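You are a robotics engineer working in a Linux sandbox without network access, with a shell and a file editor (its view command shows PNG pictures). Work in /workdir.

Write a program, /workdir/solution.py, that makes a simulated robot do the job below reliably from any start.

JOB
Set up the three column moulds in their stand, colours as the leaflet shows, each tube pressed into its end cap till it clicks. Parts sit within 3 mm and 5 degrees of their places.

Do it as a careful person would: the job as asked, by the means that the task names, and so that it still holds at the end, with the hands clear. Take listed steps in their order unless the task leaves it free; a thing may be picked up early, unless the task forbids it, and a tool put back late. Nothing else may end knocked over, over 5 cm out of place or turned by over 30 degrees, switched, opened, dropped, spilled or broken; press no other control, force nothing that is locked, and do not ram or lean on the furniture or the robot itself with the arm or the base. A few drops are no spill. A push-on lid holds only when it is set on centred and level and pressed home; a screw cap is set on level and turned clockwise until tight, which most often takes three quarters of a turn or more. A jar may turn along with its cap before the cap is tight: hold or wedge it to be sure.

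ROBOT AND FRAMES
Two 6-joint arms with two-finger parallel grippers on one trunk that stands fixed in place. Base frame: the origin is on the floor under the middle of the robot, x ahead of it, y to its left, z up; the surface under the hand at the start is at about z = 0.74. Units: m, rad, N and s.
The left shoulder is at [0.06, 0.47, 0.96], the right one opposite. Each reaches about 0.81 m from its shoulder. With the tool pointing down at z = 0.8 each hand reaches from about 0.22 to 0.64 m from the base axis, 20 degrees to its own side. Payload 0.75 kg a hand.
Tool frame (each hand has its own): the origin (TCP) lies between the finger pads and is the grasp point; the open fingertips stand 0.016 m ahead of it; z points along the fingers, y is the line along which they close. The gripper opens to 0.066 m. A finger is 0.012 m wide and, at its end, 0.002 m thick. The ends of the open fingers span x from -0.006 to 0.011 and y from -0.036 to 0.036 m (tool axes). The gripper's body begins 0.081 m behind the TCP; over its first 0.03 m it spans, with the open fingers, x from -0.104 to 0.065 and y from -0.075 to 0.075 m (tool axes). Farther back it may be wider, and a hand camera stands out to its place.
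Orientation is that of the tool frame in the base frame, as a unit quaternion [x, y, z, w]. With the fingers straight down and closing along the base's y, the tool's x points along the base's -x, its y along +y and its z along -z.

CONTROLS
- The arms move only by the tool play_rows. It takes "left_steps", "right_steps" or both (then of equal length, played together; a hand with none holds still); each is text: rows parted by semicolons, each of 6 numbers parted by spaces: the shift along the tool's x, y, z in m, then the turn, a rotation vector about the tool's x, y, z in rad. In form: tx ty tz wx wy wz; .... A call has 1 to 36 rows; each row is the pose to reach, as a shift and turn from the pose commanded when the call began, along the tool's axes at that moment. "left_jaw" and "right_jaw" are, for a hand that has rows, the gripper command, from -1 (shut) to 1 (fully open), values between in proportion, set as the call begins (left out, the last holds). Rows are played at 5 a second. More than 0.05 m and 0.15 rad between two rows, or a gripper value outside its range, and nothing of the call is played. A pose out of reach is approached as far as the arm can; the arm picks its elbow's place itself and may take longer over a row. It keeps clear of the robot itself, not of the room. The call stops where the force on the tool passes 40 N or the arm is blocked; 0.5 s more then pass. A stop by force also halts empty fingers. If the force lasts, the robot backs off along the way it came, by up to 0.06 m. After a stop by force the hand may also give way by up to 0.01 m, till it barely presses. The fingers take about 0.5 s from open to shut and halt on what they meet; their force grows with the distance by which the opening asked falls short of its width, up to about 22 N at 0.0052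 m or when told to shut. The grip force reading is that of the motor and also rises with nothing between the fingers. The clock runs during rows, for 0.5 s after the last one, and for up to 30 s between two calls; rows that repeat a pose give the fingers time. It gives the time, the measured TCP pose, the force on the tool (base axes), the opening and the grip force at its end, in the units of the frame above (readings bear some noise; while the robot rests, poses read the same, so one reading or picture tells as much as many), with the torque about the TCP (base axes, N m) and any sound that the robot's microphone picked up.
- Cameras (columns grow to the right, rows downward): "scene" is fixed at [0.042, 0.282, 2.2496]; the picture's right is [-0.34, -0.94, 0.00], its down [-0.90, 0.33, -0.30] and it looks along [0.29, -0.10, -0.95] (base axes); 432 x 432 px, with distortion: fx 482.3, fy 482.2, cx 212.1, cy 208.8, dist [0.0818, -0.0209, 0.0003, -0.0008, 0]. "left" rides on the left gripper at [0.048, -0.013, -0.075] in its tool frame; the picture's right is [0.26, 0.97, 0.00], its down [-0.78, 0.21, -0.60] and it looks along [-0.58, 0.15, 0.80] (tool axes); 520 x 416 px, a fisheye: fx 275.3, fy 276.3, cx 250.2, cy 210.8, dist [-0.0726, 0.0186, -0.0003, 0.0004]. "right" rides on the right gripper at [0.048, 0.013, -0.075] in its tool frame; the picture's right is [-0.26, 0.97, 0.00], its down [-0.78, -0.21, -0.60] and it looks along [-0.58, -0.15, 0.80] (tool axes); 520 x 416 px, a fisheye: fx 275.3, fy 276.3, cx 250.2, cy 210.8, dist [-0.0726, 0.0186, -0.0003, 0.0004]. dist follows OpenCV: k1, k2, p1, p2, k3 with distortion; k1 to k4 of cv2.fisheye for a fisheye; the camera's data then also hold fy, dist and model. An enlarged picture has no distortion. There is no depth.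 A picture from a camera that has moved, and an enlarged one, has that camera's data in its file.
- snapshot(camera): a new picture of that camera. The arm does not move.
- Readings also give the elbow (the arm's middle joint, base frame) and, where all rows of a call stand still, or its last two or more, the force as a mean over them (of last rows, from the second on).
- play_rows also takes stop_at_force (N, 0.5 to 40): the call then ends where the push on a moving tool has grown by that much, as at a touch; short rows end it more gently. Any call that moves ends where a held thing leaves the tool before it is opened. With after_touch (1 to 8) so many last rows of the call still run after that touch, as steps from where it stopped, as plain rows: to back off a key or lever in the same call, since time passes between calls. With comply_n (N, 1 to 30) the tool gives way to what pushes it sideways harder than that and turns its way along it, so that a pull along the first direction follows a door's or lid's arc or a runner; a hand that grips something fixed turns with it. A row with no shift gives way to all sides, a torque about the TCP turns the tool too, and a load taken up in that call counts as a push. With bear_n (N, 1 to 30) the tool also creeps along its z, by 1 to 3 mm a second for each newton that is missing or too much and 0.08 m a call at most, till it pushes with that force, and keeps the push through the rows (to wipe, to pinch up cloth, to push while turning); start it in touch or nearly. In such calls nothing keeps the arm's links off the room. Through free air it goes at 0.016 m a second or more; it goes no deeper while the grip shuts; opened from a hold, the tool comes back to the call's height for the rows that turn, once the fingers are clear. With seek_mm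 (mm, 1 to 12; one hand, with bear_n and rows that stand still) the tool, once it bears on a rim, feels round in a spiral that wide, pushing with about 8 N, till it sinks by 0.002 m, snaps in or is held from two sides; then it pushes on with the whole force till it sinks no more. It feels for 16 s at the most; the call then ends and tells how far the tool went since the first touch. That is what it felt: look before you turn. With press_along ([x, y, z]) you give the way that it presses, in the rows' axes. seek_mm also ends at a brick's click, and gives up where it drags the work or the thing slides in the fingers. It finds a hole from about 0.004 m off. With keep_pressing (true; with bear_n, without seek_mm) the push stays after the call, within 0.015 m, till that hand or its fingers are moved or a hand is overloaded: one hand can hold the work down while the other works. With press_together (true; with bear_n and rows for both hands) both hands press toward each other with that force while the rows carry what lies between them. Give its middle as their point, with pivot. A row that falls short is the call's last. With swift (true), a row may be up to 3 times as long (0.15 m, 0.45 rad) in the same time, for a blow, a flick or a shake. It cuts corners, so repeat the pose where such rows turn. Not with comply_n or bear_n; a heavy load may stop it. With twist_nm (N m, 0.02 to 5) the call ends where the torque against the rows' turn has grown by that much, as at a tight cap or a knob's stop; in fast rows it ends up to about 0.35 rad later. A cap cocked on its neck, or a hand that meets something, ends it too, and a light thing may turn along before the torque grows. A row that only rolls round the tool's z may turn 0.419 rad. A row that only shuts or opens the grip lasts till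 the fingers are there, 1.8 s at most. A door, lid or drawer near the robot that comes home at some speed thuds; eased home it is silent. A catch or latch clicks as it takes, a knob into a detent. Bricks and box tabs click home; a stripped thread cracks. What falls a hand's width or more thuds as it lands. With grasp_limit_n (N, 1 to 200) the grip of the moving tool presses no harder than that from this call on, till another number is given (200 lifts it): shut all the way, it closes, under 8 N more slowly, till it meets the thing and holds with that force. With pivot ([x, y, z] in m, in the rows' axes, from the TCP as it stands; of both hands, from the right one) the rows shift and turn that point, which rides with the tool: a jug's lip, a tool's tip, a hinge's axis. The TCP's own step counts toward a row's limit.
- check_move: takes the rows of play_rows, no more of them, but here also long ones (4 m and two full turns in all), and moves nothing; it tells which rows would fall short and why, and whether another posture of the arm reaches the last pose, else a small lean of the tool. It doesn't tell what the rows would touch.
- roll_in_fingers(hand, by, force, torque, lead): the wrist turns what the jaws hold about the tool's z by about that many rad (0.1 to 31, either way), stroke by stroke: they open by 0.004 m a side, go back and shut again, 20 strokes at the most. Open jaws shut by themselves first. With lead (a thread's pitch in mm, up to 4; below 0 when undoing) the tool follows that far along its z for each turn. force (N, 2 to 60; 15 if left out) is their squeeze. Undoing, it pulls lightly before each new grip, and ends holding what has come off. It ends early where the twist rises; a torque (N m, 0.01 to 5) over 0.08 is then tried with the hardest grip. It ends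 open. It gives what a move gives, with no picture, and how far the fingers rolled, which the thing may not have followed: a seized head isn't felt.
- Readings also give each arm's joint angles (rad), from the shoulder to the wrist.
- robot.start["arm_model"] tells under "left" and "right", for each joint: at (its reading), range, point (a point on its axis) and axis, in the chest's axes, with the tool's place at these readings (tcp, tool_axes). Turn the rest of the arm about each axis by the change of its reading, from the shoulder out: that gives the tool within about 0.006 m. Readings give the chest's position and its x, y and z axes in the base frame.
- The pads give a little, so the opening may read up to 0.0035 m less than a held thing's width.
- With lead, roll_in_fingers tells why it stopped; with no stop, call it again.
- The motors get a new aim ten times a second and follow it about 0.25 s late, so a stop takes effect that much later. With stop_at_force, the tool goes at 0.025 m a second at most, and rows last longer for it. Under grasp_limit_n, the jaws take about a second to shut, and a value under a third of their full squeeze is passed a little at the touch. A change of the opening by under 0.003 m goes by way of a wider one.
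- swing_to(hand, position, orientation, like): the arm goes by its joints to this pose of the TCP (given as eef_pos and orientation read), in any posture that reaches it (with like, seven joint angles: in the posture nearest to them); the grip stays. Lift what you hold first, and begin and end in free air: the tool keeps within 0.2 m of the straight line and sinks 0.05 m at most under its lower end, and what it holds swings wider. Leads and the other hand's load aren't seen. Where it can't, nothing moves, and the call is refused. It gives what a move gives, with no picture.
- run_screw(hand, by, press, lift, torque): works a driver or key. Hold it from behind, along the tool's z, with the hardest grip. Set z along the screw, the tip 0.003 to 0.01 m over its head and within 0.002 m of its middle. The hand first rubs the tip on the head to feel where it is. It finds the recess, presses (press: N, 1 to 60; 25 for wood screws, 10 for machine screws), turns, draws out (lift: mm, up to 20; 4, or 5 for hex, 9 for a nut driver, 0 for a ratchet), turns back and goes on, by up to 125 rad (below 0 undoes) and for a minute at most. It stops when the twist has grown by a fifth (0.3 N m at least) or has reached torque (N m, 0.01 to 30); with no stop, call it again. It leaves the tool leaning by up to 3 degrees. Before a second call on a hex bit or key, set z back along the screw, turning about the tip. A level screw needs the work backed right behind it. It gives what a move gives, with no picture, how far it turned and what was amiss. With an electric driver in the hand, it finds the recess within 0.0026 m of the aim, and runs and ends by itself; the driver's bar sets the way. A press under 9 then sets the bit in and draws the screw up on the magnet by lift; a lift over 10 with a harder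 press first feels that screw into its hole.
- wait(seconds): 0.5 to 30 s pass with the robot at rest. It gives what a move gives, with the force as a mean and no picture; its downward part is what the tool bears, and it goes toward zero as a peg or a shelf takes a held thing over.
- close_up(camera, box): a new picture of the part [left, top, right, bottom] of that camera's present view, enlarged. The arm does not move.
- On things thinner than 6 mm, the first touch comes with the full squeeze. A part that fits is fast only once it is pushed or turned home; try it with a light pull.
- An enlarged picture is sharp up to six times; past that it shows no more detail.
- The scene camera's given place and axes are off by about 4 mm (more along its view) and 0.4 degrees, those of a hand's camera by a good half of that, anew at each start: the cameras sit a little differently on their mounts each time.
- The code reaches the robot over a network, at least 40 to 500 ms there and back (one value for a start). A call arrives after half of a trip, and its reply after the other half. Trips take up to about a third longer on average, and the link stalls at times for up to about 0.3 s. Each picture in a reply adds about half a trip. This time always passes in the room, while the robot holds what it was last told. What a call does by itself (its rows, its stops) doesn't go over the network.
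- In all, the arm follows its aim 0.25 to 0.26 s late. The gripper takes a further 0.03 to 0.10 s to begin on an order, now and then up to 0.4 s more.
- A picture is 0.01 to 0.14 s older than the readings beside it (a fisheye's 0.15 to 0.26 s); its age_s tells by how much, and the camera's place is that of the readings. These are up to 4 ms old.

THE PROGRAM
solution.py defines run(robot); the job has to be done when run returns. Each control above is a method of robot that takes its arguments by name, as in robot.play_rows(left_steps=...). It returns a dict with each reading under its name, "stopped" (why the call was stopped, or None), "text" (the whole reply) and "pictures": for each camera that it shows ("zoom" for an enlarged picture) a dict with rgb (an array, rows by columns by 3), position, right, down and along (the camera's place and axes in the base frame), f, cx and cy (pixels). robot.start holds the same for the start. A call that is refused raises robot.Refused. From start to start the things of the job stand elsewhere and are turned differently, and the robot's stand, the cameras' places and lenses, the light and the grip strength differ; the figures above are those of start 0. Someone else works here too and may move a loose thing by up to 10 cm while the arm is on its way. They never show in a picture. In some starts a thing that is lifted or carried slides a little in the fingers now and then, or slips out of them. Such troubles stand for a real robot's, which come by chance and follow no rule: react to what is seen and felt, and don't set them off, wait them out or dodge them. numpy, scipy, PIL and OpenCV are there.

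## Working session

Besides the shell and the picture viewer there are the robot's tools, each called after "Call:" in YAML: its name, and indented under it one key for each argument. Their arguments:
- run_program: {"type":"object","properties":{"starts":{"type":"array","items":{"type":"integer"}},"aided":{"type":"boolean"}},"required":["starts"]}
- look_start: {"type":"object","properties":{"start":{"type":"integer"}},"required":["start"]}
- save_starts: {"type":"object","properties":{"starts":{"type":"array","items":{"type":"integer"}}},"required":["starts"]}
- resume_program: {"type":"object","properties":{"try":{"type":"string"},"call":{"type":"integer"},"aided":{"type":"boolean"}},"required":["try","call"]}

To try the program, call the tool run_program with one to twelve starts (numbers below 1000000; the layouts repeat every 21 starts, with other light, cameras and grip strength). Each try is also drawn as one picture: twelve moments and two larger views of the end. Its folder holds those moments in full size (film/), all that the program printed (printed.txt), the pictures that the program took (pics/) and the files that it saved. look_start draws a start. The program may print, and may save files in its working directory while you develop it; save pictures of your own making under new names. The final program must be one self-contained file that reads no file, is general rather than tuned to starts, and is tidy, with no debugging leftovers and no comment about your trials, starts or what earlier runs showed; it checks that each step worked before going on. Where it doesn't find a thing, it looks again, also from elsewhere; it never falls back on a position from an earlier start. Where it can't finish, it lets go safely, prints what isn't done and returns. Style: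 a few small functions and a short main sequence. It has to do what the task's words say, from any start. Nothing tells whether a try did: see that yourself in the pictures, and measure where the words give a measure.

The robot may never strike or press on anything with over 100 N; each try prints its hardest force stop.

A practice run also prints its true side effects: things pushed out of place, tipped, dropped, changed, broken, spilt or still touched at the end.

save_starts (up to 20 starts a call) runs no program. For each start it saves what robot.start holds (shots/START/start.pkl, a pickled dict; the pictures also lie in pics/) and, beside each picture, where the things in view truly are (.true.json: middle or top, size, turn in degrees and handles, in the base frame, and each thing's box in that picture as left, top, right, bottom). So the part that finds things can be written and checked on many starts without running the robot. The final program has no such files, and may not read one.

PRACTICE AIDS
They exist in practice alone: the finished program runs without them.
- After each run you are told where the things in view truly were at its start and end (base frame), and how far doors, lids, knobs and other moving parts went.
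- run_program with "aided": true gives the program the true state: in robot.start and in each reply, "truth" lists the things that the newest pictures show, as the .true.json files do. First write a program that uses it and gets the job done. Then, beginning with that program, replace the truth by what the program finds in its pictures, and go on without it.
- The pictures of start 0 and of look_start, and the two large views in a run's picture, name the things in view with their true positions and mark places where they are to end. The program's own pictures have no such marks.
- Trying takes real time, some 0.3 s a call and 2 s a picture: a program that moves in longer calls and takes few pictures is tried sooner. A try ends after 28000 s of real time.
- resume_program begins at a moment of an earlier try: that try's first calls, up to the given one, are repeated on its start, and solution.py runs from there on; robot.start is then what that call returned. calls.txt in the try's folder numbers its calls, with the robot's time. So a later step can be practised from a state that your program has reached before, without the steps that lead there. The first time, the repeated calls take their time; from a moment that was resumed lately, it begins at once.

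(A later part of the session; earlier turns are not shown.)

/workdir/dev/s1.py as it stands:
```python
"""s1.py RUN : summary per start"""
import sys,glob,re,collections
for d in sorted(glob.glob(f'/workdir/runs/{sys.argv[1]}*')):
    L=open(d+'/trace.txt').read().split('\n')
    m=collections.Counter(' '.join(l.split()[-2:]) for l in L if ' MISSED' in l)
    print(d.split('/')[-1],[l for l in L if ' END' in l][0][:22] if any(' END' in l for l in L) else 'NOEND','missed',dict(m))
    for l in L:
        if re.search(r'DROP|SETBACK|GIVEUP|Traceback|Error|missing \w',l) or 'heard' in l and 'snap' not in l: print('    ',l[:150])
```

```bash
cd /workdir && ls && wc -l src/* && python3 dev/s1.py 021
```

```text
build.py
dev
mont.py
pics
runs
shots
show.py
solution.py
src
start0
summ.py
tr.sh
  213 src/a_geom.py
  173 src/b_vision.py
  200 src/c_arm.py
  197 src/d_bench.py
  219 src/e_plan.py
  268 src/f_job.py
  109 src/z_dev.py
 1379 total
021_start126 #836 z627 1177s/2057 E missed {}
     #55 z34 152s/221 DROP orange cap 13 23 (460.1 172.9 801.7 t16.4)
     #59 z34 158s/226 SETBACK the orange cap has left the fingers
     #93 z55 221s/298 DROP orange cap 13 13 (546.9 53.4 800.5 t0.1)
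     #97 z55 228s/303 SETBACK the orange cap has left the fingers
     #130 z85 240s/379 SURVEY missing orange cap
     #150 z103 276s/419 SURVEY missing orange cap
     #170 z121 306s/463 SURVEY missing orange cap
     #182 z129 346s/501 SETBACK the orange cap is not where it was
     #215 z159 360s/576 SURVEY missing orange cap
     #235 z177 397s/615 SURVEY missing orange cap
     #255 z195 426s/665 SURVEY missing orange cap
     #267 z204 467s/710 SETBACK the orange cap is not where it was
     #300 z234 483s/787 SURVEY missing orange cap
     #320 z252 518s/827 SURVEY missing orange cap
     #340 z270 547s/875 SURVEY missing orange cap
     #347 z276 565s/892 SURVEY missing orange cap
     #354 z282 574s/908 SURVEY missing orange cap
     #361 z288 582s/929 SURVEY missing orange cap
     #374 z300 592s/962 SURVEY missing orange cap
     #381 z304 620s/984 SURVEY missing orange cap
     #383 z305 629s/989 SURVEY missing orange cap
     #393 z314 634s/1015 SURVEY missing orange cap
     #403 z323 645s/1041 SURVEY missing orange cap
     #445 z337 765s/1150 DROP orange cap 11 24 (447.6 481.7 972.9 t2.7)
     #446 z337 766s/1151 REPLY play_rows None ['heard: thud']
     #449 z337 772s/1154 SETBACK the orange cap has left the fingers
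     #565 z390 1018s/1481 DROP white tube 10 16 (532.9 224.6 888.1 t0.4)
     #569 z390 1024s/1486 SETBACK the white tube has left the fingers
     #594 z411 1057s/1536 SETBACK the white tube is not where it was
     #653 z448 1156s/1715 SETBACK no hand can take the white tube where it is
     #682 z473 1177s/1785 SETBACK no hand can take the white tube where it is
     #707 z498 1177s/1831 SETBACK no hand can take the white tube where it is
     #728 z519 1177s/1870 SETBACK no hand can take the white tube where it is
     #753 z544 1177s/1916 SETBACK no hand can take the white tube where it is
     #774 z565 1177s/1952 SETBACK no hand can take the white tube where it is
     #795 z586 1177s/1989 SETBACK no hand can take the white tube where it is
     #816 z607 1177s/2025 SETBACK no hand can take the white tube where it is
     #836 z627 1177s/2057 GIVEUP the white tube could not be put into its place
021_start130 #598 z259 1404s/1928 E missed {}
     #203 z97 495s/692 DROP white tube 12 22 (505.8 157.6 888.4 t11.5)
     #207 z97 502s/696 SETBACK the white tube has left the fingers
     #254 z121 607s/832 DROP white tube 20 23 (522.9 38.6 899.2 t0.6)
     #258 z121 614s/837 SETBACK the white tube has left the fingers
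     #519 z223 1221s/1633 DROP teal guide 13 33 (485.5 -380.4 814.0 t45.4)
     #523 z223 1228s/1637 SETBACK the teal guide has left the fingers
021_start131 #920 z678 1553s/2312 E missed {}
     #99 z45 269s/348 DROP orange cap 17 22 (516.0 17.1 890.1 t2.5)
     #100 z45 271s/349 REPLY play_rows None ['heard: thud']
     #103 z45 276s/353 SETBACK the orange cap has left the fingers
     #286 z123 683s/913 DROP white tube 20 22 (546.6 54.1 876.3 t0.1)
     #287 z123 684s/915 REPLY play_rows None ['heard: thud']
     #290 z123 690s/919 SETBACK the white tube has left the fingers
     #317 z147 705s/973 SURVEY missing white tube
     #337 z165 731s/1009 SURVEY missing white tube
     #357 z183 760s/1055 SURVEY missing white tube
     #371 z196 781s/1092 SURVEY missing white tube
     #383 z207 800s/1121 SURVEY missing white tube
     #401 z222 838s/1171 SETBACK the white tube is not where it was
     #428 z246 852s/1227 SURVEY missing white tube
     #448 z264 879s/1261 SURVEY missing white tube
     #468 z282 908s/1304 SURVEY missing white tube
     #482 z295 928s/1340 SURVEY missing white tube
     #493 z305 947s/1368 SURVEY missing white tube
     #507 z318 960s/1407 SURVEY missing white tube
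     #523 z331 998s/1448 SETBACK the white tube is not where it was
     #550 z355 1014s/1503 SURVEY missing white tube
     #570 z373 1040s/1548 SURVEY missing white tube
     #590 z391 1069s/1597 SURVEY missing white tube
     #604 z404 1090s/1630 SURVEY missing white tube
     #616 z415 1108s/1661 SURVEY missing white tube
     #634 z430 1144s/1718 SETBACK the white tube is not where it was
     #661 z454 1158s/1780 SURVEY missing white tube
     #681 z472 1185s/1816 SURVEY missing white tube
     #701 z490 1214s/1859 SURVEY missing white tube
     #715 z503 1234s/1893 SURVEY missing white tube
     #726 z513 1253s/1918 SURVEY missing white tube
     #740 z526 1266s/1951 SURVEY missing white tube
     #754 z539 1284s/1982 SURVEY missing white tube
     #770 z552 1314s/2023 SURVEY missing white tube
     #775 z556 1331s/2033 SURVEY missing white tube
     #783 z563 1338s/2049 SURVEY missing white tube
     #797 z576 1348s/2076 SURVEY missing white tube
     #831 z602 1404s/2142 SURVEY missing white tube
     #851 z620 1429s/2170 SURVEY missing white tube
     #871 z638 1457s/2206 SURVEY missing white tube
     #885 z651 1476s/2236 SURVEY missing white tube
     #890 z655 1495s/2245 SURVEY missing white tube
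     #899 z663 1504s/2267 SURVEY missing white tube
     #917 z678 1536s/2302 SETBACK the white tube is not where it was
     #917 z678 1536s/2302 GIVEUP the white tube could not be put into its place
021_start133 #571 z241 1420s/1758 E missed {}
     #166 z73 460s/585 DROP white tube 20 20 (604.7 7.2 848.5 t0.3)
     #170 z73 468s/590 SETBACK the white tube has left the fingers
     #216 z96 563s/686 DROP white tube 18 18 (606.4 81.2 846.5 t0.4)
     #220 z96 570s/691 SETBACK the white tube has left the fingers
     #264 z118 653s/792 DROP white tube 19 19 (604.3 150.8 852.8 t0.3)
     #268 z118 660s/798 SETBACK the white tube has left the fingers
     #307 z140 731s/889 DROP purple rod 12 12 (455.0 -52.5 789.5 t0.1)
     #311 z140 739s/896 SETBACK the purple rod has left the fingers
     #428 z186 1050s/1240 DROP purple guide 14 14 (416.4 -32.4 789.2 t0.2)
     #432 z186 1057s/1245 SETBACK the purple guide has left the fingers
021_start134 #940 z585 2146s/2907 E missed {}
     #105 z54 307s/402 DROP orange cap 15 22 (519.6 147.1 939.3 t1.7)
     #106 z54 309s/403 REPLY play_rows None ['heard: thud']
     #109 z54 315s/408 SETBACK the orange cap has left the fingers
     #140 z73 383s/491 DROP orange cap 9 9 (557.4 86.5 802.2 t0.3)
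     #144 z73 391s/497 SETBACK the orange cap has left the fingers
     #179 z103 459s/601 SETBACK the orange cap is not where it was
     #213 z133 534s/720 SETBACK the orange cap is not where it was
     #243 z161 545s/803 SURVEY missing orange cap
     #263 z179 589s/847 SURVEY missing orange cap
     #283 z197 624s/902 SURVEY missing orange cap
     #293 z206 649s/929 SURVEY missing orange cap
     #301 z213 664s/949 SURVEY missing orange cap
     #311 z222 676s/978 SURVEY missing orange cap
     #328 z235 715s/1023 SETBACK the orange cap is not where it was
     #360 z263 733s/1109 SURVEY missing orange cap
     #380 z281 778s/1149 SURVEY missing orange cap
     #400 z299 814s/1195 SURVEY missing orange cap
     #410 z308 839s/1223 SURVEY missing orange cap
     #418 z315 854s/1242 SURVEY missing orange cap
     #429 z325 866s/1270 SURVEY missing orange cap
     #441 z336 882s/1299 SURVEY missing orange cap
     #445 z337 913s/1313 SURVEY missing orange cap
     #447 z338 918s/1318 SURVEY missing orange cap
     #456 z346 923s/1341 SURVEY missing orange cap
     #467 z356 937s/1368 SURVEY missing orange cap
     #484 z360 1014s/1426 DROP wooden yoke 11 11 (557.0 17.3 857.9 t0.3)
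     #488 z360 1022s/1431 SETBACK the wooden yoke has left the fingers
     #522 z388 1100s/1550 SETBACK the wooden yoke is not where it was
     #556 z416 1183s/1681 SETBACK the wooden yoke is not where it was
021_start136 #1569 z1329 2345s/3455 missed {}
     #83 z43 232s/318 DROP orange cap 15 23 (527.8 151.9 827.1 t10.0)
     #87 z43 238s/323 SETBACK the orange cap has left the fingers
     #120 z72 256s/406 SURVEY missing orange cap
     #140 z90 292s/442 SURVEY missing orange cap
     #160 z108 322s/488 SURVEY missing orange cap
     #168 z115 341s/508 SURVEY missing orange cap
     #174 z120 351s/521 SURVEY missing orange cap
     #183 z128 359s/543 SURVEY missing orange cap
     #197 z141 370s/573 SURVEY missing orange cap
     #206 z147 398s/598 SURVEY missing orange cap
     #212 z152 408s/614 SURVEY missing orange cap
     #222 z159 442s/666 SETBACK the orange cap is not where it was
     #253 z188 452s/747 SURVEY missing orange cap
     #273 z206 489s/787 SURVEY missing orange cap
     #293 z224 519s/836 SURVEY missing orange cap
     #302 z232 538s/859 SURVEY missing orange cap
     #309 z238 549s/875 SURVEY missing orange cap
     #320 z248 557s/901 SURVEY missing orange cap
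     #334 z261 569s/938 SURVEY missing orange cap
     #342 z266 599s/960 SURVEY missing orange cap
     #347 z270 607s/971 SURVEY missing orange cap
     #362 z282 644s/1028 SETBACK the orange cap is not where it was
     #393 z311 654s/1102 SURVEY missing orange cap
     #413 z329 691s/1142 SURVEY missing orange cap
     #433 z347 722s/1188 SURVEY missing orange cap
     #441 z354 740s/1205 SURVEY missing orange cap
     #450 z362 750s/1226 SURVEY missing orange cap
     #459 z370 761s/1247 SURVEY missing orange cap
     #471 z381 772s/1274 SURVEY missing orange cap
     #481 z388 799s/1300 SURVEY missing orange cap
     #487 z393 810s/1310 SURVEY missing orange cap
     #501 z404 846s/1369 SETBACK the orange cap is not where it was
     #532 z433 856s/1445 SURVEY missing orange cap
     #552 z451 893s/1483 SURVEY missing orange cap
     #572 z469 923s/1528 SURVEY missing orange cap
     #580 z476 941s/1549 SURVEY missing orange cap
     #586 z481 951s/1562 SURVEY missing orange cap
     #595 z489 959s/1589 SURVEY missing orange cap
     #608 z501 970s/1617 SURVEY missing orange cap
     #618 z508 997s/1644 SURVEY missing orange cap
     #623 z512 1008s/1659 SURVEY missing orange cap
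     #639 z525 1044s/1720 SETBACK the orange cap is not where it was
     #670 z554 1055s/1798 SURVEY missing orange cap
     #690 z572 1091s/1835 SURVEY missing orange cap
     #710 z590 1121s/1878 SURVEY missing orange cap
     #717 z596 1140s/1893 SURVEY missing orange cap
     #723 z601 1149s/1906 SURVEY missing orange cap
     #733 z610 1158s/1926 SURVEY missing orange cap
     #747 z623 1169s/1955 SURVEY missing orange cap
     #756 z629 1198s/1977 SURVEY missing orange cap
     #762 z634 1208s/1989 SURVEY missing orange cap
     #775 z646 1216s/2016 SURVEY missing orange cap
     #789 z659 1230s/2044 SURVEY missing orange cap
     #796 z661 1271s/2071 SETBACK no hand can take the orange cap where it is
     #830 z690 1300s/2138 SURVEY missing orange cap
     #850 z708 1335s/2167 SURVEY missing orange cap
     #870 z726 1364s/2204 SURVEY missing orange cap
     #906 z744 1457s/2299 SETBACK the orange cap is not where it was
     #941 z775 1476s/2363 SURVEY missing orange cap
     #961 z793 1511s/2393 SURVEY missing orange cap
     #981 z811 1540s/2430 SURVEY missing orange cap
     #990 z819 1558s/2446 SETBACK no hand can take the orange cap where it is
     #1020 z847 1576s/2505 SURVEY missing orange cap
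     #1040 z865 1610s/2537 SURVEY missing orange cap
     #1060 z883 1640s/2573 SURVEY missing orange cap
     #1073 z893 1674s/2600 SETBACK the orange cap is not where it was
     #1104 z921 1688s/2660 SURVEY missing orange cap
     #1124 z939 1722s/2691 SURVEY missing orange cap
     #1144 z957 1752s/2726 SURVEY missing orange cap
     #1155 z965 1786s/2749 SETBACK the orange cap is not where it was
     #1186 z993 1802s/2804 SURVEY missing orange cap
     #1206 z1011 1834s/2828 SURVEY missing orange cap
     #1226 z1029 1862s/2858 SURVEY missing orange cap
     #1239 z1039 1895s/2884 SETBACK the orange cap is not where it was
     #1270 z1067 1911s/2941 SURVEY missing orange cap
     #1290 z1085 1944s/2970 SURVEY missing orange cap
     #1310 z1103 1973s/3004 SURVEY missing orange cap
     #1321 z1111 2006s/3024 SETBACK the orange cap is not where it was
     #1352 z1139 2023s/3078 SURVEY missing orange cap
     #1372 z1157 2054s/3108 SURVEY missing orange cap
     #1392 z1175 2084s/3141 SURVEY missing orange cap
     #1403 z1183 2117s/3166 SETBACK the orange cap is not where it was
     #1434 z1211 2134s/3226 SURVEY missing orange cap
     #1454 z1229 2167s/3252 SURVEY missing orange cap
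     #1474 z1247 2196s/3284 SURVEY missing orange cap
     #1487 z1257 2231s/3313 SETBACK the orange cap is not where it was
     #1518 z1285 2248s/3368 SURVEY missing orange cap
     #1538 z1303 2281s/3397 SURVEY missing orange cap
     #1558 z1321 2311s/3432 SURVEY missing orange cap
     #1567 z1329 2328s/3447 GIVEUP the orange cap could not be put into its place
021_start137 #585 z264 1475s/2020 E missed {}
     #85 z45 252s/337 DROP orange cap 14 24 (406.3 201.7 818.2 t4.3)
     #89 z45 259s/344 SETBACK the orange cap has left the fingers
     #337 z156 852s/1183 DROP teal rod 21 21 (513.2 72.7 893.2 t0.4)
     #341 z156 861s/1190 SETBACK the teal rod has left the fingers
     #354 z166 877s/1221 SURVEY missing teal rod
     #362 z172 893s/1231 SURVEY missing teal rod
     #370 z178 912s/1246 SURVEY missing teal rod
     #372 z179 920s/1250 SURVEY missing teal rod
     #374 z180 926s/1254 SURVEY missing teal rod
     #376 z181 930s/1258 SURVEY missing teal rod
     #378 z182 935s/1262 SURVEY missing teal rod
     #382 z183 952s/1273 SURVEY missing teal rod
     #384 z184 956s/1276 SURVEY missing teal rod
     #537 z243 1348s/1844 DROP yellow guide 12 18 (550.0 -91.0 901.4 t9.1)
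     #538 z243 1349s/1847 REPLY play_rows None ['heard: thud']
     #541 z243 1355s/1851 SETBACK the yellow guide has left the fingers
021_start142 #735 z325 1582s/2133 E missed {}
     #58 z33 174s/241 DROP orange cap 10 21 (464.2 160.9 813.5 t14.9)
     #62 z33 180s/245 SETBACK the orange cap has left the fingers
     #144 z74 331s/459 REPLY play_rows stopped in row 12 (left hand): the held thing left the tool; the commanded pose is now the measured one ['heard: thu
     #145 z74 332s/461 SETBACK the orange cap has left the fingers
     #292 z141 627s/923 DROP white tube 9 15 (548.3 240.9 876.2 t0.5)
     #296 z141 633s/931 SETBACK the white tube has left the fingers
     #343 z164 720s/1043 DROP white tube 14 14 (553.3 150.7 850.9 t0.2)
     #347 z164 727s/1047 SETBACK the white tube has left the fingers
     #544 z237 1161s/1614 SETBACK the teal guide is not where it was
     #566 z247 1204s/1659 DROP teal guide 9 16 (497.3 -23.5 931.9 t4.6)
     #570 z247 1210s/1664 SETBACK the teal guide has left the fingers
     #586 z257 1238s/1699 SETBACK the teal guide is not where it was
     #604 z267 1271s/1734 SETBACK the teal guide is not where it was
     #629 z279 1321s/1797 SETBACK the teal guide can't be made out over its place
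     #654 z289 1376s/1855 SETBACK the teal guide is not where it was
```

```bash
cd /workdir && cat src/a_geom.py src/b_vision.py
```

```text
"""Sets up the three column moulds: end caps, yoke, tubes, rods and rod guides, in the leaflet's order.

Things are found by fitting the edges of their shapes to enlarged pictures. One hand carries a part while the
other hand's camera watches it into its place. Shapes are given in mm, everything else in m and rad.
"""
from collections import namedtuple
from contextlib import suppress
from dataclasses import dataclass, replace
from itertools import product

import cv2
import numpy as np
from numpy.linalg import inv, norm
from scipy.spatial import cKDTree
from scipy.spatial.transform import Rotation

MM = 0.001
X, Y, Z = np.eye(3)
TABLE_Z, BOARD_Z = 0.740, 0.749

# A solid is a round (size: radius) or square (size: half sides) slab with round holes (y, radius) down to floor.
Solid = namedtuple("Solid", "z0 z1 size holes floor y rims", defaults=((), -1, 0, None))
Wire = namedtuple("Wire", "start end")
PITCH = 72
SHAPES = {
    "stand": [Solid(0, 18, (55, 155), [(k * PITCH, 29.05) for k in (-1, 0, 1)], 10.5),
              *(Solid(*size, y=y) for y in (-135, 135) for size in ((18, 68, 9), (68, 86, 5), (88, 89, 3.5)))],
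    "yoke": [Solid(0, 12, (34, 106), [(k * PITCH, 25.8) for k in (-1, 0, 1)]),
             *(Solid(0, 12, (16, 24.5), [(k * 135, 5.6)], y=k * 130.5) for k in (-1, 1))],
    "cap": [Solid(0, 24, 28.4, [(0, 26.4)], 2.7)],
    "tube": [Solid(0, 110, 25, [(0, 21.9)], 70, rims=[0, 110]), Solid(98, 110, 27.5, [(0, 25)], rims=[110])],
    "rod": [Solid(0, 4, 20.8, [(0, 18.5)]), Solid(4, 146, 4), Solid(149, 150, 2.2)],
    "guide": [Solid(8, 21, 27.5, [(0, 18.05)], rims=[21]), Solid(0, 8, 21.3, [(0, 18.05)], rims=[0]), Solid(6, 21, 8.2, [(0, 5)])],
    "leaflet": [Solid(-4, 0, (148.5, 210))],
    "board": [Solid(-9, 0, (150, 425))],
    "battens": [Solid(0, 16, (46, 4), y=y) for y in (-36, 36)],
    "trunk": [Solid(600, 832, (128, 620)), *(Solid(832, 1000, 85, y=y) for y in (-470, 470))],
    "finger": [Solid(z, z + 19, (8 + 0.37 * (5 - z), 3 + 0.2 * (5 - z)), y=2.5 + 0.2 * (5 - z)) for z in (-2, -21, -40, -59)],
    "palm": [Solid(-100, -70, (24, 77)), Solid(-140, -95, (112, 26)), Solid(-240, -95, (42, 36))],
    "fingers": [Wire((a[0], k * a[1], a[2]), (b[0], k * b[1], b[2])) for k in (-1, 1) for a, b in (
        ((-22.2, 38.7, -45), (-0.8, 33, 15.8)), ((-0.8, 33, 15.8), (9, 33.3, 16.6)), ((9, 33.3, 16.6), (16.7, 50.4, -22)))],
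}
HEIGHT = {"stand": 18, "yoke": 12, "cap": 24, "tube": 110, "rod": 150, "guide": 21, "leaflet": 0, "fingers": 0}
ROUND, SQUAT = ("cap", "tube", "rod", "guide"), ("cap", "guide")


class Setback(Exception):
    """A step did not work out."""


class Slip(Setback):
    """A part has left the fingers."""


@dataclass(eq=False)
class Thing:
    kind: str
    colour: str
    pose: np.ndarray = None
    slot: int = None
    riders: tuple = ()  # things that move with it, with poses in its frame

    def __str__(self):
        return f"{self.colour} {self.kind}"

    def at(self, pose):
        return replace(self, pose=pose)

    @property
    def middle(self):
        return apply(self.pose, Z * HEIGHT[self.kind] * MM / 2)


# ---------------------------------------------------------------- geometry

def unit(v):
    return v / np.maximum(norm(v, axis=-1, keepdims=True), 1e-12)


def shift(v):
    v = np.asarray(v, float)
    pose = np.tile(np.eye(4), v.shape[:-1] + (1, 1))
    pose[..., :3, 3] = v
    return pose


def turn(axis, angle=1.0):
    v = np.multiply.outer(angle, axis)
    pose = shift(0 * v)
    pose[..., :3, :3] = Rotation.from_rotvec(v.reshape(-1, 3)).as_matrix().reshape(v.shape + (3,))
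    return pose


def apply(pose, points):
    return points @ np.swapaxes(pose[..., :3, :3], -1, -2) + (pose[..., None, :3, 3] if pose.ndim > 2 else pose[:3, 3])


def motion(step, pivot):
    """The transform that shifts by step[:3] and turns by step[3:] about the pivot."""
    return shift(pivot + step[:3]) @ turn(step[3:]) @ shift(-pivot)


def difference(a, b):
    """The shift and turn that take pose b to pose a."""
    turned = Rotation.from_matrix(a[..., :3, :3] @ np.swapaxes(b[..., :3, :3], -1, -2))
    return np.concatenate([a[..., :3, 3] - b[..., :3, 3], turned.as_rotvec()], -1)


def offset(a, b, spin=0):
    """Like difference, for things that look the same after half a turn about their axis or, without spin, any turn."""
    if not spin:
        return np.r_[a[:3, 3] - b[:3, 3], np.cross(b[:3, 2], a[:3, 2])]
    return min(difference(a, b), difference(a @ turn(Z, np.pi), b), key=norm)


def tilt(pose):
    return np.arccos(np.clip(pose[2, 2], -1, 1))


def line_points(a, b, step):
    a, b = np.array(a, float), np.array(b, float)
    n = int(norm(b - a) / step)
    return np.linspace(a, b, n + 2)[1:-1], np.tile(unit(b - a), (n, 1))


def ring_points(centre, radius):
    t = np.linspace(0, 2 * np.pi, int(max(8, 2.2 * radius)), endpoint=False)[:, None]
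    return centre + radius * (np.cos(t) * X + np.sin(t) * Y), np.cos(t) * Y - np.sin(t) * X


def solid_edges(s, eye):
    """Yields points and tangents along the edges and outlines of a solid, as seen from the eye."""
    if isinstance(s, Wire):
        yield line_points(s.start, s.end, 1.5)
        return
    foot, top = np.array([[0, s.y, s.z0], [0, s.y, s.z1]], float)
    for (y, radius), z in product(s.holes, s.rims or (s.z1, max(s.z0, s.floor))):
        yield ring_points((0, y, z), radius)
    if not np.isscalar(s.size):
        corners = top + np.array([[1, 1, 0], [1, -1, 0], [-1, -1, 0], [-1, 1, 0]]) * (*s.size, 0)
        yield from (line_points(corners[k - 1], corners[k], 5) for k in range(4))
        return
    side = unit(np.cross(Z, eye - top))
    near = min(1, s.size / norm((eye - top)[:2]))
    yield ring_points(foot, s.size)
    yield ring_points(top, s.size)
    for k in (-1, 1):
        out = s.size * (near * np.cross(side, Z) + k * np.sqrt(1 - near ** 2) * side)
        yield line_points(foot + out, top + out, 3)


def hidden(thing, points, eye, skin=0.25):
    """Which of the points the thing hides from the eye."""
    p = apply(inv(thing.pose), points) / MM
    ray = apply(inv(thing.pose), eye) / MM - p + 1e-9
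    out = np.zeros(len(p), bool)
    for s in (s for s in SHAPES[thing.kind] if isinstance(s, Solid)):
        w, l = np.broadcast_to(s.size, 2) - skin
        t = (np.array([[[-w, s.y - l, s.z0 + skin]], [[w, s.y + l, s.z1 - skin]]]) - p) / ray
        enter, leave = t.min(0).max(1).clip(0), t.max(0).min(1).clip(None, 1)
        if np.isscalar(s.size):
            q, flat = p[:, :2] - (0, s.y), (ray[:, :2] ** 2).sum(1)
            mid = -(q * ray[:, :2]).sum(1) / flat
            half = np.sqrt((mid ** 2 - ((q * q).sum(1) - w * w) / flat).clip(0))
            enter, leave = np.maximum(enter, mid - half), np.minimum(leave, mid + half)
        hit, ends = leave > enter, p + np.stack([enter, leave])[..., None] * ray
        for y, radius in s.holes:
            hit &= ~((np.hypot(ends[..., 0], ends[..., 1] - y) < radius + skin) & (ends[..., 2] > s.floor - skin)).all(0)
        out |= hit
    return out


def visible(things, points, eye):
    """Which of the points none of the things hides from the eye."""
    seen = np.ones(len(points), bool)
    for thing in things:
        seen[seen] = ~hidden(thing, points[seen], eye)
    return seen


def distance(things, points):
    """How far each point is from the nearest of the things; holes count as filled, pins as stouter than they are."""
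    out = np.full(points.shape[:-1], 1000.0)
    for thing in things:
        x, y, z = np.moveaxis(apply(inv(thing.pose), points) / MM, -1, 0)
        for s in SHAPES[thing.kind]:
            beside = np.hypot(x, y - s.y) - max(s.size, 10) if np.isscalar(s.size) else np.maximum(abs(x) - s.size[0], abs(y - s.y) - s.size[1])
            over = np.maximum(s.z0 - z, z - s.z1)
            out = np.minimum(out, np.maximum(np.maximum(beside, over), 0.707 * (beside + over)))
    return out * MM


def block(xs, ys, zs, step=14):
    """Points on the faces of a box."""
    axes = [np.linspace(a, b, int(np.ceil((b - a) / step)) + 1) for a, b in (xs, ys, zs)]
    return np.array([p for p in product(*axes) if any(v in limits for v, limits in zip(p, (xs, ys, zs)))])


def surface(thing):
    """Points spread over the thing."""
    points = []
    for s in SHAPES[thing.kind]:
        if np.isscalar(s.size):
            points += [ring_points((0, s.y, z), s.size)[0][::4] for z in np.linspace(s.z0, s.z1, (s.z1 - s.z0) // 15 + 2)]
        else:
            points.append(block((-s.size[0], s.size[0]), (s.y - s.size[1], s.y + s.size[1]), (s.z0, s.z1), 24))
    return apply(thing.pose, np.vstack(points) * MM)


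def extent(kind):
    """The radius of the ball that a thing fills."""
    thing = Thing(kind, "", np.eye(4))
    return norm(surface(thing) - thing.middle, axis=1).max()


# ---------------------------------------------------------------- pictures

# Hue in degrees (from, to), least saturation, and the saturation up to which a glaring pixel counts anyway.
COLOURS = {"orange": (5, 35, 0.35, 0), "yellow": (40, 72, 0.35, 0.35), "teal": (165, 205, 0.3, 0),
           "purple": (245, 310, 0.17, 0), "wooden": (22, 62, 0.25, 0.25), "white": (0, 0, 1, 0.25)}
Fit = namedtuple("Fit", "pose share count doubt", defaults=[0, None])


class View:
    """A picture with the pose of its camera."""

    def __init__(self, picture, pose=None):
        self.lens, self.rgb, self.pose = picture, picture["rgb"], pose
        self.tones = 16 * np.sqrt(self.rgb.astype(np.float32))
        self.size = np.array(self.rgb.shape[1::-1])
        if pose is None:
            axes = np.c_[picture["right"], picture["down"], picture["along"]]
            self.pose = shift(picture["position"]) @ turn(Rotation.from_matrix(axes).as_rotvec())

    @property
    def eye(self):
        return self.pose[:3, 3]

    def project(self, points):
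        lens, p = self.lens, (points - self.eye) @ self.pose[:3, :3]
        r = np.arctan2(norm(p[..., :2], axis=-1), p[..., 2])
        if lens.get("model") != "fisheye":
            r = np.tan(r.clip(0, 1.5))
        k = lens.get("dist", (0, 0))
        r = r * (1 + k[0] * r ** 2 + k[1] * r ** 4)
        return unit(p[..., :2]) * r[..., None] * (lens["f"], lens.get("fy", lens["f"])) + (lens["cx"], lens["cy"])

    def slopes(self, points):
        """How the points' pixels change with their places."""
        return np.stack([(self.project(points + 1e-5 * e) - self.project(points)) / 1e-5 for e in (X, Y, Z)], -1)

    def on_level(self, pixels, z):
        """Where the pixels of an enlarged picture meet the level z."""
        flat = (np.asarray(pixels, float) - (self.lens["cx"], self.lens["cy"])) / self.lens["f"]
        rays = flat @ self.pose[:3, :2].T + self.pose[:3, 2]
        return self.eye + rays * (z - self.eye[2]) / rays[..., 2:]

    def mask(self, colour):
        rgb = self.rgb.astype(np.float32) + 1
        dull = rgb[rgb.min(2) > 0.72 * rgb.max(2)]
        cast = np.median(dull / dull.mean(1, keepdims=True), axis=0) ** 0.7 if len(dull) else 1
        hue, sat, value = cv2.split(cv2.cvtColor(rgb / cast, cv2.COLOR_RGB2HSV))
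        low, high, vivid, pale = COLOURS[colour]
        glaring = self.rgb.max(2) > 1.25 * cv2.medianBlur(self.rgb.max(2), 255)
        return np.uint8((hue > low) & (hue < high) & (sat > vivid) & (value > 25) | glaring & (sat < pale))

    def outline(self, thing, screens=()):
        """The thing's visible edge points, their pixels and the edges' normals in the picture."""
        pieces, points, ahead = [thing, *(rider.at(thing.pose @ rider.pose) for rider in thing.riders)], [], []
        for piece in pieces:
            eye = apply(inv(piece.pose), self.eye) / MM
            p, d = map(np.vstack, zip(*(edge for s in SHAPES[piece.kind] for edge in solid_edges(s, eye))))
            points.append(apply(piece.pose, p * MM))
            ahead.append(apply(piece.pose, (p + 0.1 * d) * MM))
        points, ahead = np.vstack(points), np.vstack(ahead)
        pixels = self.project(points)
        keep = ((pixels > 4) & (pixels < self.size - 5)).all(1)
        keep[keep] = visible((*pieces, *screens), points[keep], self.eye)
        return points[keep], pixels[keep], unit(self.project(ahead[keep]) - pixels[keep])[:, ::-1] * (-1, 1)

    def edges(self, pixels, normals, reach):
        """How far along each normal the likeliest edge lies, and its weight (0 where there is none)."""
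        steps = np.arange(-np.ceil(reach) - 2, np.ceil(reach) + 2.1, 0.5)
        grid, along = pixels[:, None] + steps[:, None] * normals[:, None], normals[:, None, ::-1] * (1, -1)
        a, b, c = (cv2.remap(self.tones, np.float32(grid + k * along), None, cv2.INTER_CUBIC, borderMode=cv2.BORDER_REPLICATE)
                   for k in (-1.5, 0, 1.5))
        profile, steps = (a + b + c) / 3, steps[3:-3]
        slope = norm(profile[:, 4:] - profile[:, :-4], axis=2)
        left, mid, right = slope[:, :-2], slope[:, 1:-1], slope[:, 2:]
        peak = (mid >= left) & (mid > right) & (mid > 7) & (norm(a - c, axis=2)[:, 3:-3] < 0.68 * mid)
        weight = peak * mid / (mid + 20)
        gap = peak * (steps + 0.25 * (left - right) / np.minimum(left + right - 2 * mid, -1e-6))
        best = np.arange(len(pixels)), (weight * np.exp(-0.5 * (steps / (0.6 * reach)) ** 2)).argmax(1)
        return gap[best], weight[best]


def refine(view, thing, slack, screens, expected, reaches=(8, 8, 5, 5, 3, 3, 2, 1.5)):
    """Moves the thing till its edges meet the picture's; it may stray by about slack from the expected pose."""
    pose, prior = thing.pose, np.diag(1 / np.square(slack))
    for reach in reaches:
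        points, pixels, normals = view.outline(thing.at(pose), screens)
        if len(points) < 12:
            return Fit(thing.pose, 0)
        gap, weight = view.edges(pixels, normals, reach)
        good = (weight > 0) & (abs(gap) < 0.9)
        weight = weight / (1 + (gap / (0.35 * reach)) ** 2)
        pull = np.einsum("ni,nij->nj", normals, view.slopes(points))
        jacobian = np.c_[pull, np.cross(points - pose[:3, 3], pull)]
        spin = np.r_[0, 0, 0, pose[:3, 2]] * 1000 * (thing.kind in ROUND)
        doubt = inv(prior + np.outer(spin, spin) + jacobian.T * weight @ jacobian)
        pose = motion(doubt @ (prior @ difference(expected, pose) + jacobian.T * weight @ gap), pose[:3, 3]) @ pose
    return Fit(pose, good.mean(), good.sum() - 0.5 * (~good).sum(), doubt)


def match(view, thing, poses, spread, screens=(), mask=None, grain=0.0012):
    """Slides the thing's outline at each pose over the picture, by up to spread; gives (score, pose), best first."""
    if not poses:
        return []
    zoom = view.lens["f"] / ((thing.at(poses[0]).middle - view.eye) @ view.pose[:3, 2])
    scale = min(1, 1 / (abs(zoom) * grain))
    small = cv2.GaussianBlur(cv2.resize(view.tones, None, fx=scale, fy=scale, interpolation=cv2.INTER_AREA), (0, 0), 0.6)
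    gx, gy = cv2.Sobel(small, -1, 1, 0) / 4, cv2.Sobel(small, -1, 0, 1) / 4
    field = np.dstack([(gx * gx - gy * gy).sum(2), (2 * gx * gy).sum(2)]) / ((gx * gx + gy * gy).sum(2, keepdims=True) + 400)
    if mask is not None:
        field *= cv2.dilate(cv2.resize(mask, field.shape[1::-1]), np.ones((3, 3)))[..., None]
    r = int(spread * abs(zoom) * scale) + 1
    field, found = np.pad(field, ((r, r + 2), (r, r + 2), (0, 0))), []
    for pose in poses:
        points, pixels, n = view.outline(thing.at(pose), screens)
        if len(points) < 12:
            found.append((0, pose))
            continue
        cells = ((pixels + 0.5) * scale).astype(int)
        (u, v), (w, h) = cells.min(0), np.ptp(cells, axis=0) + 1
        template = np.zeros((h, w, 2), np.float32)
        np.add.at(template, (cells[:, 1] - v, cells[:, 0] - u), np.c_[n[:, 0] ** 2 - n[:, 1] ** 2, 2 * n[:, 0] * n[:, 1]])
        _, score, _, at = cv2.minMaxLoc(cv2.matchTemplate(field[v:v + h + 2 * r, u:u + w + 2 * r], template, cv2.TM_CCORR))
        gap = np.linalg.pinv(view.slopes(points.mean(0))) @ (np.array(at) - r) / scale
        found.append((score / (len(points) + 20), shift(gap) @ pose))
    return sorted(found, key=lambda f: -f[0])


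def locate(view, thing, slack, spread, screens=(), variants=(np.zeros(6),), tries=3):
    """The best fit of the thing within spread of its pose; variants are other shifts and turns to start from."""
    starts = match(view, thing, [motion(v, thing.middle) @ thing.pose for v in variants], spread, screens)[:tries]
    fits = [refine(view, thing.at(pose), slack, screens, thing.pose) for pose in (thing.pose, *(p for _, p in starts))]
    best = max(fits, key=lambda fit: fit.count)
    DEV.fit(view, thing, best, screens)  #DEV
    return best


def triangulate(views, thing, slack, spread, screens, variants):
    """The pose of the thing that agrees best with the views, the clearest one leading; None if none shows it."""
    lead = max((locate(view, thing, slack, spread, screens, variants, 2) for view in views), key=lambda fit: fit.share * fit.count, default=None)
    if not lead or lead.share < 0.5:
        return None
    weights, steps = [np.diag(loose(0.01, 0.1) ** -2)], []
    for view in views:
        fit, depth = locate(view, thing.at(lead.pose), slack / 2, 0.003, screens), np.r_[0.004 * (thing.middle - view.eye), 0, 0, 0]
        DEV.say("  view", view.lens.get("number"), thing, fit, offset(fit.pose, thing.pose))  #DEV
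        if fit.share > 0.5:
            weights.append((2 * fit.share - 0.8) ** 3 * inv(2 * fit.doubt + np.outer(depth, depth) + np.diag(loose(0.0003, 0.002) ** 2)))
            steps.append(weights[-1] @ difference(fit.pose, lead.pose))
    return motion(np.linalg.solve(sum(weights), sum(steps, np.zeros(6))), lead.pose[:3, 3]) @ lead.pose


def loose(metres, radians, height=None):
    return np.array([metres, metres, height or metres, radians, radians, radians])


def depths_and_rolls(view, thing, depth, roll):
    sight = thing.middle - view.eye
    return [np.r_[sight * d, unit(sight) * a] for d in np.arange(-depth, depth + 0.001, 0.03) for a in np.arange(-roll, roll + 0.001, 0.02)]


def leans(*angles):
    return [np.zeros(6)] + [np.r_[0, 0, 0, a * np.cos(t), a * np.sin(t), 0] for a in angles for t in np.arange(8) * np.pi / 4]


def close_up(robot, camera, pose, centre, radius):
    """An enlarged view of the ball round the centre, from the camera at that pose."""
    whole = View(robot.start["pictures"][camera], pose)
    half = max(whole.size[0] / 12, whole.lens["f"] * min(0.58, np.arctan2(radius, norm(centre - whole.eye))))
    middle = whole.project(centre).clip(30, whole.size - 30)
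    box = np.r_[(middle - half).clip(0), np.minimum(middle + half, whole.size)].astype(int)
    return View(robot.close_up(camera=camera, box=box.tolist())["pictures"]["zoom"], pose)
```

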